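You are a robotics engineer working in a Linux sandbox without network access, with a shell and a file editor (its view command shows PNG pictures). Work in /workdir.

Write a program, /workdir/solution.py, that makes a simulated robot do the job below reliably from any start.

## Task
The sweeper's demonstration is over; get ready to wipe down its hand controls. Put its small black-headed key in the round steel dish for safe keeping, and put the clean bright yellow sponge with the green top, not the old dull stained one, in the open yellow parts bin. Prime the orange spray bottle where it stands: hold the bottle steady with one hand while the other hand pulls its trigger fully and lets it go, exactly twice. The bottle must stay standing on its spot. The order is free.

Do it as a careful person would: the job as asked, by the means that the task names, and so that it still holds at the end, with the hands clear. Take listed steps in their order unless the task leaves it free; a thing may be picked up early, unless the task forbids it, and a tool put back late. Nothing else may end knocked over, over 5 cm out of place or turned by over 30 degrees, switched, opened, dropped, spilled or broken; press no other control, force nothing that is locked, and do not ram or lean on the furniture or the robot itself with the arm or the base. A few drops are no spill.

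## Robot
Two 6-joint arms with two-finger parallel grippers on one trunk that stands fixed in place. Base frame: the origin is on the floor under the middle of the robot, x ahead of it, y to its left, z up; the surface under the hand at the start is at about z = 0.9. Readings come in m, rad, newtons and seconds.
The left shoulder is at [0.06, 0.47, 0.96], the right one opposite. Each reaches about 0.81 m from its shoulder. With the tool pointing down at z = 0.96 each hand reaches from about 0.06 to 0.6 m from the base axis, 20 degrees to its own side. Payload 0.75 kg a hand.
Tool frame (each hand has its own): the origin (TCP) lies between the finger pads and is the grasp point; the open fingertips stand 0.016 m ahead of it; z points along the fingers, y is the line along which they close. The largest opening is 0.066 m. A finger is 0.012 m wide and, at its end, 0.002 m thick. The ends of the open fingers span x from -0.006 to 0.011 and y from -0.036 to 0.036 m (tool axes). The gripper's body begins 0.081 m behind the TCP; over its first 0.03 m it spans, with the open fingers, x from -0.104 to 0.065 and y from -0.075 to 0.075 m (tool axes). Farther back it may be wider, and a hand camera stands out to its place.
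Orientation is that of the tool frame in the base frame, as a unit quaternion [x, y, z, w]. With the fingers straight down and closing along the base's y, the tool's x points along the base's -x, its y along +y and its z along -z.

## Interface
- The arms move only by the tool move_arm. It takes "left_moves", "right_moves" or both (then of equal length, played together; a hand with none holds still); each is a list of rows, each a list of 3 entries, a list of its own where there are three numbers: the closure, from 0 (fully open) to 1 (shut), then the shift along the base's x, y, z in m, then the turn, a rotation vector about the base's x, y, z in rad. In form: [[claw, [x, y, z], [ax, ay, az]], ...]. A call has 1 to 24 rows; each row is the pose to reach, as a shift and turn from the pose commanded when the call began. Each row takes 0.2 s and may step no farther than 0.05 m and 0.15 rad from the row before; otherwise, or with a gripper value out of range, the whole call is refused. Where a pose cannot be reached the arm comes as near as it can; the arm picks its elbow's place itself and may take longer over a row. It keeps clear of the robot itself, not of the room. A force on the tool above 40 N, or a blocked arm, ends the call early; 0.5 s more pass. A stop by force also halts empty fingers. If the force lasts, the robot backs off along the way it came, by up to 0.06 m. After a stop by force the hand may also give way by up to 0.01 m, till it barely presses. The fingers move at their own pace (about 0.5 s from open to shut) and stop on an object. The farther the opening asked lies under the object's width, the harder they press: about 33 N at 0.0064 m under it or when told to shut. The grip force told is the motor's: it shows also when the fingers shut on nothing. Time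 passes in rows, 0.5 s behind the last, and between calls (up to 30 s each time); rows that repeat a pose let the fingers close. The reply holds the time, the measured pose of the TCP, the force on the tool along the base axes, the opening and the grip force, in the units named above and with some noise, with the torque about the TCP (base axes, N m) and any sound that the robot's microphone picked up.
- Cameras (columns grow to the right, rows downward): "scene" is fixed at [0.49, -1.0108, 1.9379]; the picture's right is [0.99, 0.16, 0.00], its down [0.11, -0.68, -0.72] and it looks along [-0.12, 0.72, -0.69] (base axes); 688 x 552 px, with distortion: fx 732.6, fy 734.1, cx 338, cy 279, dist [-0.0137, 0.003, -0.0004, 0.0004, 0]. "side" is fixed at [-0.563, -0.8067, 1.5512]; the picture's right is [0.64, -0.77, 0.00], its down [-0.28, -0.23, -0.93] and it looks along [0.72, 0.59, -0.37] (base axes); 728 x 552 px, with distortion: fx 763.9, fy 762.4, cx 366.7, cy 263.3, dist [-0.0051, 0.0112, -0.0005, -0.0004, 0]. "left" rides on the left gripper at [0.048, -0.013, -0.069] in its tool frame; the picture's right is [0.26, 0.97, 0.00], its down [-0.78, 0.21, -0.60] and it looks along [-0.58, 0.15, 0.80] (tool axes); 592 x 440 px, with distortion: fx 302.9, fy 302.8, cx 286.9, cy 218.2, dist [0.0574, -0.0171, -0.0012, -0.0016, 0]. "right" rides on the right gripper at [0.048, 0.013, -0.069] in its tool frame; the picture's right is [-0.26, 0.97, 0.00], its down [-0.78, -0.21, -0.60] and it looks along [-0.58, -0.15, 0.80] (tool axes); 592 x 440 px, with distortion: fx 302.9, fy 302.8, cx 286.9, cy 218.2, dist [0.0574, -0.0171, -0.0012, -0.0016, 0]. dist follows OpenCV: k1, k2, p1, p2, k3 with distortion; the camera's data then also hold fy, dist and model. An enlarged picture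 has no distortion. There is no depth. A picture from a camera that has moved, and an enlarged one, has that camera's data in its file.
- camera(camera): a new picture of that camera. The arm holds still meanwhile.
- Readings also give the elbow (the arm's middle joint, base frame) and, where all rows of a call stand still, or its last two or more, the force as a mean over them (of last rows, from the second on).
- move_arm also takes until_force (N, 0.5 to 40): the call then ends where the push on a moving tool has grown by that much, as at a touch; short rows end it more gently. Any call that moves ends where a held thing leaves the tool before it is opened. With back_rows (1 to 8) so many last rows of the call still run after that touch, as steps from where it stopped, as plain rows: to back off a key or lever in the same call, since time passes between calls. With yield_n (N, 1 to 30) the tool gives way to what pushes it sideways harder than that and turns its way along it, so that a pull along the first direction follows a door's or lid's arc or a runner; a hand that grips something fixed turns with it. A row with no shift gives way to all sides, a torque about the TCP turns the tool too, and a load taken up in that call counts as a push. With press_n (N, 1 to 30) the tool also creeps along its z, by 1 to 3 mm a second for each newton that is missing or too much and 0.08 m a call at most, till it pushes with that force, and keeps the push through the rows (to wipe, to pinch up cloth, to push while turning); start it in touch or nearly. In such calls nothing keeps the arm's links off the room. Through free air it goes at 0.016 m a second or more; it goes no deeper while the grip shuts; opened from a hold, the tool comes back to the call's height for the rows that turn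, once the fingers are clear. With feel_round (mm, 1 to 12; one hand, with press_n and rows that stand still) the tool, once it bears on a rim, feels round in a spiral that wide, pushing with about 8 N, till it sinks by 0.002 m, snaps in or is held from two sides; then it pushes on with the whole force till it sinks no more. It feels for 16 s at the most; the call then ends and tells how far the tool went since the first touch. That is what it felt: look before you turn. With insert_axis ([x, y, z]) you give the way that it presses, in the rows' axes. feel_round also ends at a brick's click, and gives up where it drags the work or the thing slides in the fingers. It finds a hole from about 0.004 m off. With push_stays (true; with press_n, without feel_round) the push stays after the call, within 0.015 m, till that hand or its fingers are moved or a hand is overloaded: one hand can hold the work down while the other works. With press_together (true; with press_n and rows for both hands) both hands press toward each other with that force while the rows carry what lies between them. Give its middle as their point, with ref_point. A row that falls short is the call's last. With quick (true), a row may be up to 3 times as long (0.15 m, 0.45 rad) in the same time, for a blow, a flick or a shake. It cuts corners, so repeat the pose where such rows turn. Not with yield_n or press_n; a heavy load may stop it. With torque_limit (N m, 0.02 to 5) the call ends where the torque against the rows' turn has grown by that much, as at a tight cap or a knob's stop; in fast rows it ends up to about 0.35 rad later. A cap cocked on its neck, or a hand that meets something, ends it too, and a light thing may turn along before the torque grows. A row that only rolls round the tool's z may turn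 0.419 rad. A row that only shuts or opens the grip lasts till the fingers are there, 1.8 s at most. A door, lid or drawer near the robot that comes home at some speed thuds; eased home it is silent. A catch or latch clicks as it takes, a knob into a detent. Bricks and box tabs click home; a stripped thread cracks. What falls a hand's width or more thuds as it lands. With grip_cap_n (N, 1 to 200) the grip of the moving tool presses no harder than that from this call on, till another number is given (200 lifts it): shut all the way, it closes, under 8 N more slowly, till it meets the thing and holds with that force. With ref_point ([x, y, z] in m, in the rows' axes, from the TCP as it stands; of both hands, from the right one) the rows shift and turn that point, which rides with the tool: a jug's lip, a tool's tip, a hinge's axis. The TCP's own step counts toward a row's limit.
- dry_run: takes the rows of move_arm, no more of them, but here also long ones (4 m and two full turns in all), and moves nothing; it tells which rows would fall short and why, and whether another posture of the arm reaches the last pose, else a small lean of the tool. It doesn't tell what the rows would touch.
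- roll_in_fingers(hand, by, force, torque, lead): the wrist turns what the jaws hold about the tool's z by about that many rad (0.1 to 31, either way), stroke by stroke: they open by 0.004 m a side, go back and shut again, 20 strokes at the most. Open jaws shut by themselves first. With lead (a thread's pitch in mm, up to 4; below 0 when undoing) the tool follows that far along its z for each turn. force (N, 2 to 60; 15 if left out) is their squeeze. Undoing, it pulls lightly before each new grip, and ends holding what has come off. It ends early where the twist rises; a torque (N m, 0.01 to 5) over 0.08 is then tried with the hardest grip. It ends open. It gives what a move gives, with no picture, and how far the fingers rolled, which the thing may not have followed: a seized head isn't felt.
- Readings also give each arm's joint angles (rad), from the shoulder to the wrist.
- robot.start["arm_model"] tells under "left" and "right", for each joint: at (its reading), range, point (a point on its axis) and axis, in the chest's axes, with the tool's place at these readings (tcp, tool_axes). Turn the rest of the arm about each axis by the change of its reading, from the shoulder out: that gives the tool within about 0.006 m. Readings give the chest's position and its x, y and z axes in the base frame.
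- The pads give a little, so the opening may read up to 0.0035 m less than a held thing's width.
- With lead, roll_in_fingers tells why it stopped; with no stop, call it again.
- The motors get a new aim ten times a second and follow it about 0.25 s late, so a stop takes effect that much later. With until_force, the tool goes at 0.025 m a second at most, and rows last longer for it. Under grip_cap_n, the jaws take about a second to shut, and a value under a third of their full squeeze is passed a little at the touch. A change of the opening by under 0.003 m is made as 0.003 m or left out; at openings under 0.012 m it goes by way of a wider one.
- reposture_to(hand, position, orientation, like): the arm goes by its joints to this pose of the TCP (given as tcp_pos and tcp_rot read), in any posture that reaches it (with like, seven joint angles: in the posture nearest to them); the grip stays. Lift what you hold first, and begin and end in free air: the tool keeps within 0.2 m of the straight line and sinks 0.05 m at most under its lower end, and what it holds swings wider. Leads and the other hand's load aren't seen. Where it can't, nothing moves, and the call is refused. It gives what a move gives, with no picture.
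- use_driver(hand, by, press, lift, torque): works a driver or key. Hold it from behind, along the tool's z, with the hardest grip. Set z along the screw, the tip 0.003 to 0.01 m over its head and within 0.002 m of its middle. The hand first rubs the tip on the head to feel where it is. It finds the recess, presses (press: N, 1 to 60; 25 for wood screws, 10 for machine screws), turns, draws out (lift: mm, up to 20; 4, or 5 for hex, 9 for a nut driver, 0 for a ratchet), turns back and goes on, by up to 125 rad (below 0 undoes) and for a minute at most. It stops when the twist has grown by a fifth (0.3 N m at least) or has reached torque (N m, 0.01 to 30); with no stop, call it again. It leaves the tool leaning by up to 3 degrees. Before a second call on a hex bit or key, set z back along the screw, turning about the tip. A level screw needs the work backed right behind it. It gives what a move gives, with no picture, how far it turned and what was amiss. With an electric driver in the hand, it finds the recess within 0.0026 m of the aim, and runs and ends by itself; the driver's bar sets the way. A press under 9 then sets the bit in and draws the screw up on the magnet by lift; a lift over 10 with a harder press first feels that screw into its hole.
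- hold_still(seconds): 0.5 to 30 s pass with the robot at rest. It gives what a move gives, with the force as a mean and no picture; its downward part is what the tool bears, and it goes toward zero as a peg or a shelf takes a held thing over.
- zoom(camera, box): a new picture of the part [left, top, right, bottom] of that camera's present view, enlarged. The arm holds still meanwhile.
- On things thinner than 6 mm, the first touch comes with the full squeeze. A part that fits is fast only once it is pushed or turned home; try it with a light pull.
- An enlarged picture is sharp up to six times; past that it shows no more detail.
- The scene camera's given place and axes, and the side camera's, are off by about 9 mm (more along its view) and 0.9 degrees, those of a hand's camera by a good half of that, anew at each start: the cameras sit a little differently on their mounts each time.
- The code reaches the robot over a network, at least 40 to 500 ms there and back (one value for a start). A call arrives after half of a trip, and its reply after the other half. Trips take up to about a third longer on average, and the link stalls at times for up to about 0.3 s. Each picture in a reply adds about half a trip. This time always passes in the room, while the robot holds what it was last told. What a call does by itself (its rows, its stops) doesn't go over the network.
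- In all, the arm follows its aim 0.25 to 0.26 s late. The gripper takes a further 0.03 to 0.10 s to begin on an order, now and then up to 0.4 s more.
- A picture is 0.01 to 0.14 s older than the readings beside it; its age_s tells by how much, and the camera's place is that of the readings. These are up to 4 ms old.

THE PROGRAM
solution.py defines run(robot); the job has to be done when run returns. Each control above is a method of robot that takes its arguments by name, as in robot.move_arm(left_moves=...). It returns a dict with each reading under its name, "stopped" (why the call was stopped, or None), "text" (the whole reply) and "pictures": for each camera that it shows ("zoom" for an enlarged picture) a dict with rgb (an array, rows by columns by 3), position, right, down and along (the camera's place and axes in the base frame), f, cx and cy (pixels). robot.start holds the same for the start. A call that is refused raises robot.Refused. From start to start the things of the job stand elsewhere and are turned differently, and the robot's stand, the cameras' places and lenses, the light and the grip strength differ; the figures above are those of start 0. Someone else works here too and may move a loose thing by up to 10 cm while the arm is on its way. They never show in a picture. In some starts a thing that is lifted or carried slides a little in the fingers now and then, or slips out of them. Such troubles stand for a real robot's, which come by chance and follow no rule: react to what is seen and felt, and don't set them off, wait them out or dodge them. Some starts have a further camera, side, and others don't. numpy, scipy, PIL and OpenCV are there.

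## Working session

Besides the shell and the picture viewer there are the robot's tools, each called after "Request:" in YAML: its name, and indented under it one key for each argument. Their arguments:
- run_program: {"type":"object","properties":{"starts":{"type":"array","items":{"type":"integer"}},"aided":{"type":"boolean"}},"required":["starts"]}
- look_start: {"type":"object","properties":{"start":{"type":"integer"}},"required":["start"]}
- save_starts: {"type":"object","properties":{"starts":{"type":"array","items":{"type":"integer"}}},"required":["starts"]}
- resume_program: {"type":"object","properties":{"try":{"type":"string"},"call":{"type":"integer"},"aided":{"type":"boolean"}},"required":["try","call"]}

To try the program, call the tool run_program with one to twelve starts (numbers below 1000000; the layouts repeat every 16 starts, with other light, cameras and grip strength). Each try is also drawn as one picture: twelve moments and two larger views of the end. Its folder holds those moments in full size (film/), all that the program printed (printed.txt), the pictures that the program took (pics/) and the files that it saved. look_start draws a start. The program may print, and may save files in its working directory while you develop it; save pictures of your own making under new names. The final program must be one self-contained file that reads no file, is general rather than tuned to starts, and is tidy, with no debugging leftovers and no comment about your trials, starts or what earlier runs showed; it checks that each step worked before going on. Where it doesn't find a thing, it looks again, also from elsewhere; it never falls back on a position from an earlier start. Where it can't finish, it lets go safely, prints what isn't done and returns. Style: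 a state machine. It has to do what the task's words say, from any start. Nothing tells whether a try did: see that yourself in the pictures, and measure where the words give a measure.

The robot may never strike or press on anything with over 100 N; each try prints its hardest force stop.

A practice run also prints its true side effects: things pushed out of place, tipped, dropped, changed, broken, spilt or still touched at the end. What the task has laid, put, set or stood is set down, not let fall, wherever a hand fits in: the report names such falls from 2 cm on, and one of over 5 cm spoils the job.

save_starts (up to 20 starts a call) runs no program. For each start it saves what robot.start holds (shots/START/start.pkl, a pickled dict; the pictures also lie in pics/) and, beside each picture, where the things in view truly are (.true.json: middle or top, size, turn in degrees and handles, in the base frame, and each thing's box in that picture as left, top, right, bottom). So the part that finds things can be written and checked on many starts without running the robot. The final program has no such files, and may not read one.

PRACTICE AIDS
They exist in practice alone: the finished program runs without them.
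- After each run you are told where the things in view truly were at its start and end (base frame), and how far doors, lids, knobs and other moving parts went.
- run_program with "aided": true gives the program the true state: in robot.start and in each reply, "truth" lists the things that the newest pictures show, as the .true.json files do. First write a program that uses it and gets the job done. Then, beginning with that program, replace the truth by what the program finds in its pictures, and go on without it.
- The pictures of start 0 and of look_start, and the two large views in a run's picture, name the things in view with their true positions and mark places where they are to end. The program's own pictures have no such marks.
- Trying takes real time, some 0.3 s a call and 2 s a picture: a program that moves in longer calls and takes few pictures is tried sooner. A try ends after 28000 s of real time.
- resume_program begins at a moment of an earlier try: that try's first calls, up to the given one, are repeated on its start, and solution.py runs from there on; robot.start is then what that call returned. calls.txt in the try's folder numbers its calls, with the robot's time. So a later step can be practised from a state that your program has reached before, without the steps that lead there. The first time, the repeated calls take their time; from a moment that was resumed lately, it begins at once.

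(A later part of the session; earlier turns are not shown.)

View /workdir/start0/pics/000_scene.png

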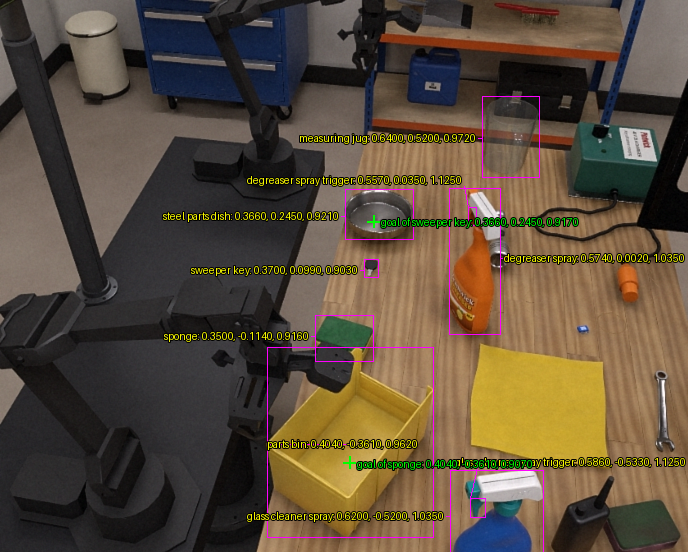

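View /workdir/start0/pics/000_side.png

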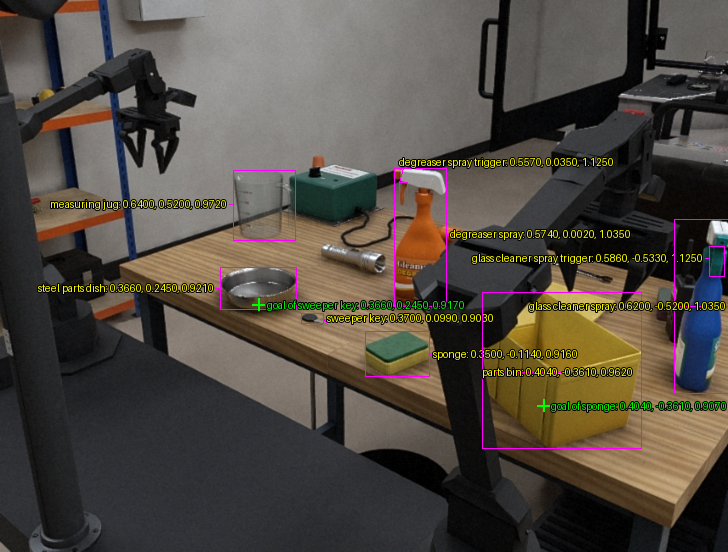

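```bash
cd /workdir && cat dev/tvis.py dev/errs.py summ.py mont.py; python summ.py 0 8; ls runs/004_start8 runs/005_start8; ls runs/004_start8/pics | head -50
```

```text
import sys,pickle,json,glob,time
from sol import *
def truth(s):
    th={}
    for f in glob.glob(f'/workdir/shots/{s}/pics/*.true.json'):
        for t in json.load(open(f))['things']: th[t['name']]=t
    return conv(th)
def conv(th):
    o={}
    if 'degreaser spray' in th:
        b=th['degreaser spray']; y=(b['yaw']+180)*DEG; o['bottle']=np.array([b['centre'][0]-.003*np.cos(y),b['centre'][1]-.003*np.sin(y),y])
    if 'sweeper key' in th:
        b=th['sweeper key']; y=(b['yaw']+90)*DEG; o['key']=np.array([b['centre'][0]-.013*np.cos(y),b['centre'][1]-.013*np.sin(y),y])
    if 'steel parts dish' in th: o['dish']=np.array([*th['steel parts dish']['centre'][:2],0])
    if 'parts bin' in th: b=th['parts bin']; o['bin']=np.array([*b['centre'][:2],(b['yaw']-90)*DEG])
    if 'sponge' in th:
        b=th['sponge']; c=np.array(b['corners'])[:,:2]; u=max([c[1]-c[0],c[2]-c[1]],key=np.linalg.norm); o['sponge']=np.array([*b['centre'][:2],np.arctan2(u[1],u[0])])
    if 'glass cleaner spray trigger' in th: b=th['glass cleaner spray trigger']; o['blue']=np.array([b['centre'][0]+.037,b['centre'][1]+.013,20*DEG])
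    return o
SHP=dict(bottle=BOTTLE,key=KEY,dish=DISH,sponge=SPONGE,bin=BIN,blue=OTHER_BOTTLE)
if __name__=='__main__':
    for s in map(int,sys.argv[1:]):
        d=pickle.load(open(f'/workdir/shots/{s}/start.pkl','rb')); tr=truth(s)
        for cam in('scene','side'):
            if cam not in d['pictures']: continue
            v=View(d['pictures'][cam]); out=[]; t0=time.time()
            for n,sh in SHP.items():
                g=search(v,sh)
                if g is None or n not in tr: out.append('%-22s'%'-'); continue
                e=np.linalg.norm(g.spot[:2]-tr[n][:2])*1000; ey=wrap(g.spot[2]-tr[n][2],sh.period)/DEG if sh.period else 0
                flag='!' if accepted(g) and (e>45 or abs(ey)>15) else ' ' if accepted(g) else '?'
                out.append('%s%4.0f %4.0f %.2f %.2f  '%(flag,e,ey,g.score,g.seen))
            print('%3d %-5s'%(s,cam),''.join(out),'%.1fs'%(time.time()-t0))
import sys,pickle
from kin import *
from fitbottle import model
from scipy.optimize import least_squares
P={'a0': 50.1, 'b0': 27.1, 'a1': 53.7, 'b1': 28.0, 'a2': 53.6, 'b2': 28.6, 'a3': 47.3, 'b3': 25.8, 'a4': 30.8, 'b4': 21.3, 'a5': 15.3, 'b5': 16.2, 'e': 2.6, 'e4': 2.5, 'rn': 13.6, 'zn': 186.1, 'rc': 16.5, 'c0': 208.6, 'c1': 226.2, 'rs': 10.7, 't0b': 31.2, 't0f': 40.6, 't1b': 39.6, 't1f': 47.2, 't1z': 220.6, 't2b': 38.8, 't2f': 43.9, 't2z': 201.6, 'tw': 6.2, 'n1': 58.0, 'nz0': 252.8, 'nz1': 267.8, 'nw': 7.4}
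parts,hid=model(P)
T,log=pickle.load(open(sys.argv[1]+'/log.pkl','rb'))
b=T['degreaser spray']; yaw=np.radians(b['yaw']+180); O=np.array([*b['centre'][:2],0.9])-0.003*np.array([np.cos(yaw),np.sin(yaw),0]); B=upright(*O[:2],yaw)
ims=[]
for tag,cam,pic,r,tr in log:
    if tag=='open':
        g=cv2.GaussianBlur(View(pic).rgb,(0,0),1).max(2); 
    if tag!='bottle': continue
    v=View(pic); m=orange(v.rgb); H=reading(r,cam); x=np.zeros(6)
    dark=cv2.dilate((v.rgb.max(2)<45).astype(np.uint8),np.ones((5,5)))
    # x: true tool = read tool shifted / turned about the TCP
    def TT(x): return np.linalg.inv(pose(rot(x[3:]),H[:3,3]+x[:3])@pose(None,-H[:3,3]))@B
    for reach in [50,40,30,20,12,8,6,4,4]:
        Pm,n,*_=outline(parts,v,TT(x),5,hid); uv=v.project(apply(TT(x),Pm)); d,gg=edges(m,uv,n,reach); t=uv+d[:,None]*n
        o=np.clip((t+3*n).round().astype(int),0,[v.w-1,v.h-1]); ok=(gg>0.5)&((dark[o[:,1],o[:,0]]==0)|(reach<10))
        f=lambda x: np.concatenate([((v.project(apply(TT(x),Pm[ok]))-t[ok])*n[ok]).sum(1),x/np.array([.01]*3+[.06]*3)*max(1,reach/3)])
        s=least_squares(f,x,loss='cauchy',f_scale=max(0.7,reach/6)); x=s.x
    print(cam,joints(r,cam).round(2),'dp',(x[:3]*1000).round(1),'dr',np.degrees(x[3:]).round(1),'tool dp',(H[:3,:3].T@x[:3]*1000).round(1),'dr',np.degrees(H[:3,:3].T@x[3:]).round(1),ok.sum(),np.median(abs(s.fun)).round(2))
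    im=v.rgb.copy()
    for V in parts+hid: cv2.polylines(im,[np.round(cv2.convexHull(v.project(apply(TT(x),V)).astype(np.float32))*8).astype(np.int32)],True,(0,255,255),1,cv2.LINE_AA,3)
    ims.append(cv2.resize(im,(370,275),interpolation=cv2.INTER_AREA))
while len(ims)%4: ims.append(ims[0]*0)
cv2.imwrite('/tmp/a.png',np.vstack([np.hstack(ims[i:i+4]) for i in range(0,len(ims),4)])[...,::-1])
import json,pickle,glob,sys,numpy as np
for s in map(int,sys.argv[1:]):
    d=pickle.load(open(f'shots/{s}/start.pkl','rb'))
    th={}
    for f in glob.glob(f'shots/{s}/pics/*.true.json'):
        for t in json.load(open(f))['things']: th[t['name']]=t
    print('==',s,list(d['pictures']),d['pictures']['scene']['position'],d['pictures']['scene']['rgb'].shape,d['left_tcp_pos'],d['right_tcp_pos'],d['chest position'])
    for n,t in sorted(th.items()):
        print('   ',n,t['centre'],t.get('size',''),t.get('yaw',''),t.get('tilt',''),t.get('foot_top_z',''),t.get('corners',''),t.get('handles',''))
import sys
from PIL import Image, ImageDraw
out=sys.argv[1]; cols=int(sys.argv[2]); w=int(sys.argv[3]); fs=sys.argv[4:]
ims=[Image.open(f).convert('RGB') for f in fs]
ims=[i.resize((w,int(i.height*w/i.width)),Image.LANCZOS) for i in ims]
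h=max(i.height for i in ims); rows=(len(ims)+cols-1)//cols
W=Image.new('RGB',(cols*w,rows*h))
for k,i in enumerate(ims):
    ImageDraw.Draw(i).text((3,3),'/'.join(fs[k].split('/')[-3:]).replace('/pics',''),fill=(255,255,0))
    W.paste(i,((k%cols)*w,(k//cols)*h))
W.save(out)
== 0 ['scene', 'right', 'left', 'side'] [ 0.49   -1.0108  1.9379] (552, 688, 3) [0.3, 0.47, 1.1578] [0.3006, -0.4703, 1.1582] [0.0001, 0.0003, 0.96]
    degreaser spray [0.574, 0.002, 1.035] [0.111, 0.058, 0.27] -62.0 0 [0.9, 1.17]  
    degreaser spray trigger [0.557, 0.035, 1.125]      [[0.554, 0.041, 1.12]]
    glass cleaner spray [0.62, -0.52, 1.035] [0.111, 0.058, 0.27] 20.0 0 [0.9, 1.17]  
    glass cleaner spray trigger [0.586, -0.533, 1.125]      [[0.579, -0.535, 1.12]]
    measuring jug [0.64, 0.52, 0.972] [0.173, 0.12, 0.145] -80.0 0 [0.9, 1.045]  [[0.654, 0.441, 0.98]]
    parts bin [0.404, -0.361, 0.962] [0.15, 0.235, 0.125] 154.0 0 [0.9, 1.025]  [[0.454, -0.258, 0.965]]
    sponge [0.35, -0.114, 0.916]     [[0.388, -0.153, 0.929], [0.4, -0.094, 0.903], [0.312, -0.075, 0.903], [0.3, -0.134, 0.903]] 
    steel parts dish [0.366, 0.245, 0.921] [0.15, 0.146, 0.042] 78.0 0 [0.9, 0.942]  
    sweeper key [0.37, 0.099, 0.903] [0.026, 0.006, 0.05] -180.0 90 [0.9, 0.906]  
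== 8 ['scene', 'right', 'left', 'side'] [ 0.3074 -0.6011  1.8944] (552, 688, 3) [0.3003, 0.4698, 1.1582] [0.3005, -0.4701, 1.158] [-0.0001, 0.0, 0.96]
    degreaser spray [0.56, 0.01, 1.035] [0.111, 0.058, 0.27] 72.0 0 [0.9, 1.17]  
    degreaser spray trigger [0.549, -0.025, 1.125]      [[0.547, -0.032, 1.12]]
    glass cleaner spray trigger [0.736, -0.483, 1.125]      [[0.729, -0.485, 1.12]]
    parts bin [0.543, -0.396, 0.962] [0.15, 0.235, 0.125] -37.0 0 [0.9, 1.025]  [[0.474, -0.488, 0.965]]
    sponge [0.49, -0.164, 0.916]     [[0.492, -0.218, 0.903], [0.539, -0.142, 0.903], [0.488, -0.11, 0.903], [0.441, -0.186, 0.917]] 
    steel parts dish [0.562, 0.313, 0.921] [0.15, 0.146, 0.042] -66.0 0 [0.9, 0.942]  
    sweeper key [0.52, 0.149, 0.903] [0.026, 0.006, 0.05] -180.0 90 [0.9, 0.906]  
runs/004_start8:
calls.txt
film
film.png
log.pkl
pics
printed.txt
solution.py

runs/005_start8:
calls.txt
film
film.png
log.pkl
pics
printed.txt
solution.py
000_left.json
000_left.png
000_right.json
000_right.png
000_scene.json
000_scene.png
000_side.json
000_side.png
001_left.json
001_left.png
003_left.json
003_left.png
005_left.json
005_left.png
007_left.json
007_left.png
009_left.json
009_left.png
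015_left.json
015_left.png
021_left.json
021_left.png
027_left.json
027_left.png
033_left.json
033_left.png
039_left.json
039_left.png
045_left.json
045_left.png
051_left.json
051_left.png
054_right.json
054_right.png
056_right.json
056_right.png
058_right.json
058_right.png
060_right.json
060_right.png
062_right.json
062_right.png
068_right.json
068_right.png
074_right.json
074_right.png
080_right.json
080_right.png
086_right.json
086_right.png
```

```bash
cd /workdir && cat runs/004_start8/solution.py && cat dev/core.py | head -70 && cat dev/sysid2.py && cat runs/005_start8/solution.py
```

```text
import sys; sys.path.insert(0,'/workdir/dev')
from kin import *
import pickle
def run(robot):
    W=World(robot); T={t['name']:t for t in robot.start['truth']}
    b=np.array(T['degreaser spray']['centre'])
    for side in ('left','right'):
        A=W.arm[side]; home=A.q; print(side,'fk err',A.err(fk(side,A.q)[0]), ik(side,A.T,A.q)-A.q)
        W.look(side,'open')
        for g in (0.35,0.7,1,0):
            A.rows([A.T],grip=g); print('grip',g,W.r[side+'_gripper_width'],W.r[side+'_grip_force']); W.look(side,'g%g'%g)
        d=b-SH[side]; az0=np.arctan2(d[1],d[0])
        for daz,dip,dist,z in [(0,60,0.12,1.28),(0,40,0.16,1.2),(30,20,0.12,1.15),(30,15,0.07,1.12),(0,20,0.08,1.12),(-30,15,0.12,1.13),(-30,10,0.07,1.11),(-20,45,0.15,1.22)]:
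            az=az0+np.radians(daz); P=pose(tool(az,np.radians(dip)),[b[0]-dist*np.cos(az),b[1]-dist*np.sin(az),z])
            q=ik(side,P,A.q)
            if q is None: print('no ik'); continue
            A.goq(q); print(daz,dip,'q',q.round(2),(A.q-q).round(3),*A.err(P),'cmd',*A.err(A.cmd),W.r[side+'_force'])
            A.settle(P,3); W.look(side,'bottle')
        A.goq(home)
    pickle.dump((T,W.log),open('log.pkl','wb'))
import numpy as np, cv2
from scipy.spatial.transform import Rotation

def rot(v): return Rotation.from_rotvec(np.asarray(v,float)).as_matrix()
def rotvec(R): return Rotation.from_matrix(R).as_rotvec()
def pose(R=None,p=(0,0,0)):
    T=np.eye(4)
    if R is not None: T[:3,:3]=R
    T[:3,3]=p
    return T
def apply(T,X): return np.asarray(X)@T[:3,:3].T+T[:3,3]
def upright(x,y,yaw,z=0.9): return pose(rot([0,0,yaw]),[x,y,z])

class View:
    def __init__(s,pic):
        s.f,s.cx,s.cy=pic['f'],pic['cx'],pic['cy']
        s.rgb=np.ascontiguousarray(pic['rgb'])
        if pic.get('dist') is not None:
            K=np.array([[s.f,0,s.cx],[0,pic.get('fy',s.f),s.cy],[0,0,1]]); K2=K.copy(); K2[1,1]=s.f
            m=cv2.initUndistortRectifyMap(K,np.asarray(pic['dist'],float),None,K2,s.rgb.shape[1::-1],cv2.CV_32FC1)
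            s.rgb=cv2.remap(s.rgb,*m,cv2.INTER_LINEAR,borderMode=cv2.BORDER_REPLICATE)
        R=Rotation.from_matrix(np.column_stack([pic['right'],pic['down'],pic['along']])).as_matrix()
        s.T=pose(R,pic['position']); s.h,s.w=s.rgb.shape[:2]
    def local(s,X): return (np.asarray(X)-s.T[:3,3])@s.T[:3,:3]
    def project(s,X):
        c=s.local(X); z=np.maximum(c[...,2],1e-3)
        return np.stack([s.cx+s.f*c[...,0]/z,s.cy+s.f*c[...,1]/z],-1)

def orange(rgb):
    c=cv2.GaussianBlur(rgb,(0,0),0.7).astype(np.float32)+1
    r,g,b=c[...,0],c[...,1],c[...,2]
    return np.clip((0.66-g/r)/0.12,0,1)*np.clip((0.5-b/r)/0.15,0,1)*np.clip((r-25)/25,0,1)

def ring(a,b,z,e=2.0,n=32):
    t=np.linspace(0,2*np.pi,n,endpoint=False); c,s=np.cos(t),np.sin(t)
    return np.column_stack([a*np.sign(c)*abs(c)**(2/e),b*np.sign(s)*abs(s)**(2/e),np.full(n,z)])
def slab(xz,w): return np.array([[x,y,z] for x,z in xz for y in(-w,w)],float)

def outline(parts,view,T,step=5.0,hiders=()):
    hulls=[]
    for V in list(parts)+list(hiders):
        uv=view.project(apply(T,V)); i=cv2.convexHull(uv.astype(np.float32),returnPoints=False)[:,0]
        e=np.roll(uv[i],-1,0)-uv[i]; L=np.linalg.norm(e,axis=1)+1e-9
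        n=np.column_stack([e[:,1],-e[:,0]])/L[:,None]
        hulls.append((i,uv[i],L,n))
    out=[]
    for k,V in enumerate(parts):
        i,uv,L,n=hulls[k]; cum=np.concatenate([[0],np.cumsum(L)])
        s=np.arange(step/2,cum[-1],step); j=np.searchsorted(cum,s)-1; t=((s-cum[j])/L[j])[:,None]
        a,b=i[j],np.roll(i,-1)[j]
        P=V[a]*(1-t)+V[b]*t; q=view.project(apply(T,P))+1.5*n[j]
        keep=(q[:,0]>3)&(q[:,0]<view.w-4)&(q[:,1]>3)&(q[:,1]<view.h-4)
        for m,(_,uv2,_,n2) in enumerate(hulls):
            if m!=k: keep&=(q@n2.T-(uv2*n2).sum(1)).max(1)>0
        out.append((P[keep],n[j][keep],np.full(keep.sum(),k),a[keep],b[keep],t[keep]))
    return [np.concatenate(x) for x in zip(*out)]

def edges(mask,uv,n,reach):
    k=np.linspace(-reach,reach,41); pts=(uv[:,None]+k[None,:,None]*n[:,None]).astype(np.float32)
    m=cv2.remap(mask,pts[...,0],pts[...,1],cv2.INTER_LINEAR,borderMode=cv2.BORDER_REPLICATE)
    w=max(2,int(round(2.0/(k[1]-k[0])))); w=min(w,8)
    c=np.pad(np.cumsum(m,1),((0,0),(1,0))); j=np.arange(w,42-w)
    ins=(c[:,j]-c[:,j-w])/w; outs=(c[:,j+w]-c[:,j])/w; at=(k[j]+k[j-1])/2
    g=(ins-outs); best=(g*(1-0.3*abs(at)/reach)).argmax(1); r=np.arange(len(uv))
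    d=at[best]+(ins[r,best]+outs[r,best]-1)*w*(k[1]-k[0])*(g[r,best]>0.7)
    return d,g[r,best]
import pickle
from kin import *
log,pics=pickle.load(open('../runs/005_start8/log.pkl','rb'))
def jac(side,q):
    T=fk(side,q)[0]; J=np.zeros((6,6))
    for j in range(6):
        T2=fk(side,q+1e-5*np.eye(6)[j])[0]; J[:3,j]=(T2[:3,3]-T[:3,3])/1e-5; J[3:,j]=rotvec(T2[:3,:3]@T[:3,:3].T)/1e-5
    return J
for side in SH:
    L=[l for l in log if l[0]==side]; C=np.array([l[1] for l in L]); Q=np.array([l[2] for l in L])
    tau=np.array([jac(side,l[2]).T@np.r_[l[3],l[4]] for l in L])
    for j in range(6):
        lag=(C-Q)[:,j]; dq=np.diff(Q[:,j],prepend=Q[0,j]); dl=np.diff(lag); dt=np.diff(tau[:,j]); ok=np.ones(len(dl),bool); ok[24::25]=False
        k=(dl[ok]@dt[ok])/(dl[ok]@dl[ok]); out=[]
        for g in range(5):
            s=slice(g*25,g*25+25); u=tau[s,j][dq[s]>0.0025]; d=tau[s,j][dq[s]<-0.0025]; out.append('%5.2f(%.2f) %5.2f(%.2f)'%(np.median(u),u.std(),np.median(d),d.std()))
        print(side,j,'Kp %.0f res %.4f'%(k,np.std(dt[ok]/k-dl[ok])),' | '.join(out))
L=[l for l in log if l[0]=='right']; C=np.array([l[1] for l in L]); Q=np.array([l[2] for l in L]); tau=np.array([jac('right',l[2]).T@np.r_[l[3],l[4]] for l in L])
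for i in range(76,98): print((1000*(C[i]-C[i-1])[:3]).round().astype(int),(1000*(Q[i]-Q[i-1])[:3]).round().astype(int),(1000*(C[i]-Q[i])[:3]).round().astype(int),tau[i,:3].round(2))
import sys; sys.path.insert(0,'/workdir/dev')
from kin import *
import pickle
def run(robot):
    rng=np.random.default_rng(1); r=robot.start
    cmdq={s:joints(r,s) for s in SH}; log=[]
    def go(qs,minrows=1):
        nonlocal r
        n=max(minrows,max(int(abs(qs[s]-cmdq[s]).max()/0.045)+1 for s in SH))
        path={s:[cmdq[s]+(qs[s]-cmdq[s])*k/n for k in range(1,n+1)] for s in SH}
        for i in range(0,n,24):
            kw={}
            for s in SH:
                B=fk(s,cmdq[s])[0]; kw[s+'_moves']=[[0,(fk(s,q)[0][:3,3]-B[:3,3]).tolist(),rotvec(fk(s,q)[0][:3,:3]@B[:3,:3].T).tolist()] for q in path[s][i:i+24]]
                cmdq[s]=path[s][i:i+24][-1]
            r=robot.move_arm(**kw)
            if r['stopped']: print(r['stopped'])
        for s in SH: log.append((s,cmdq[s].copy(),joints(r,s),r[s+'_force'],r[s+'_torque'],reading(r,s)))
    def z(cam,X,half):
        v=View(robot.start['pictures'][cam]); c=v.project(X); h=half*v.f/v.local(X)[2]
        box=[max(0,int(c[0]-h)),max(0,int(c[1]-h)),min(v.w,int(c[0]+h)),min(v.h,int(c[1]+h))]
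        return robot.zoom(camera=cam,box=box)['pictures']['zoom'],r
    pics=[]
    mir=np.array([-1,1,1,-1,1,-1.])
    for k,q in enumerate([[0,-0.2,1.45,0,1.7,1.57],[0.1,0.1,1.2,0.5,1.2,0.5],[0.15,0.5,0.5,-1.0,0.8,1.0],[0.1,0.25,1.0,1.2,0.8,-1.2],[0.1,-0.1,1.6,0.2,1.0,0]]):
        q=np.array(q,float); go({'right':q,'left':q*mir})
        if k==0: pics.append(z('side',fk('right',q)[0][:3,3]+[0,0,0.08],0.15))
        for i in range(22):
            mag=rng.choice([0.004,0.012,0.03,0.06])
            go({s:np.clip(cmdq[s]+rng.normal(0,mag,6),(q if s=='right' else q*mir)-0.09,(q if s=='right' else q*mir)+0.09) for s in SH})
            if i%8==7:
                r=robot.hold_still(seconds=2)
                for s in SH: log.append((s,cmdq[s].copy(),joints(r,s),r[s+'_force'],r[s+'_torque'],reading(r,s)))
    pickle.dump((log,pics),open('log.pkl','wb'))
```

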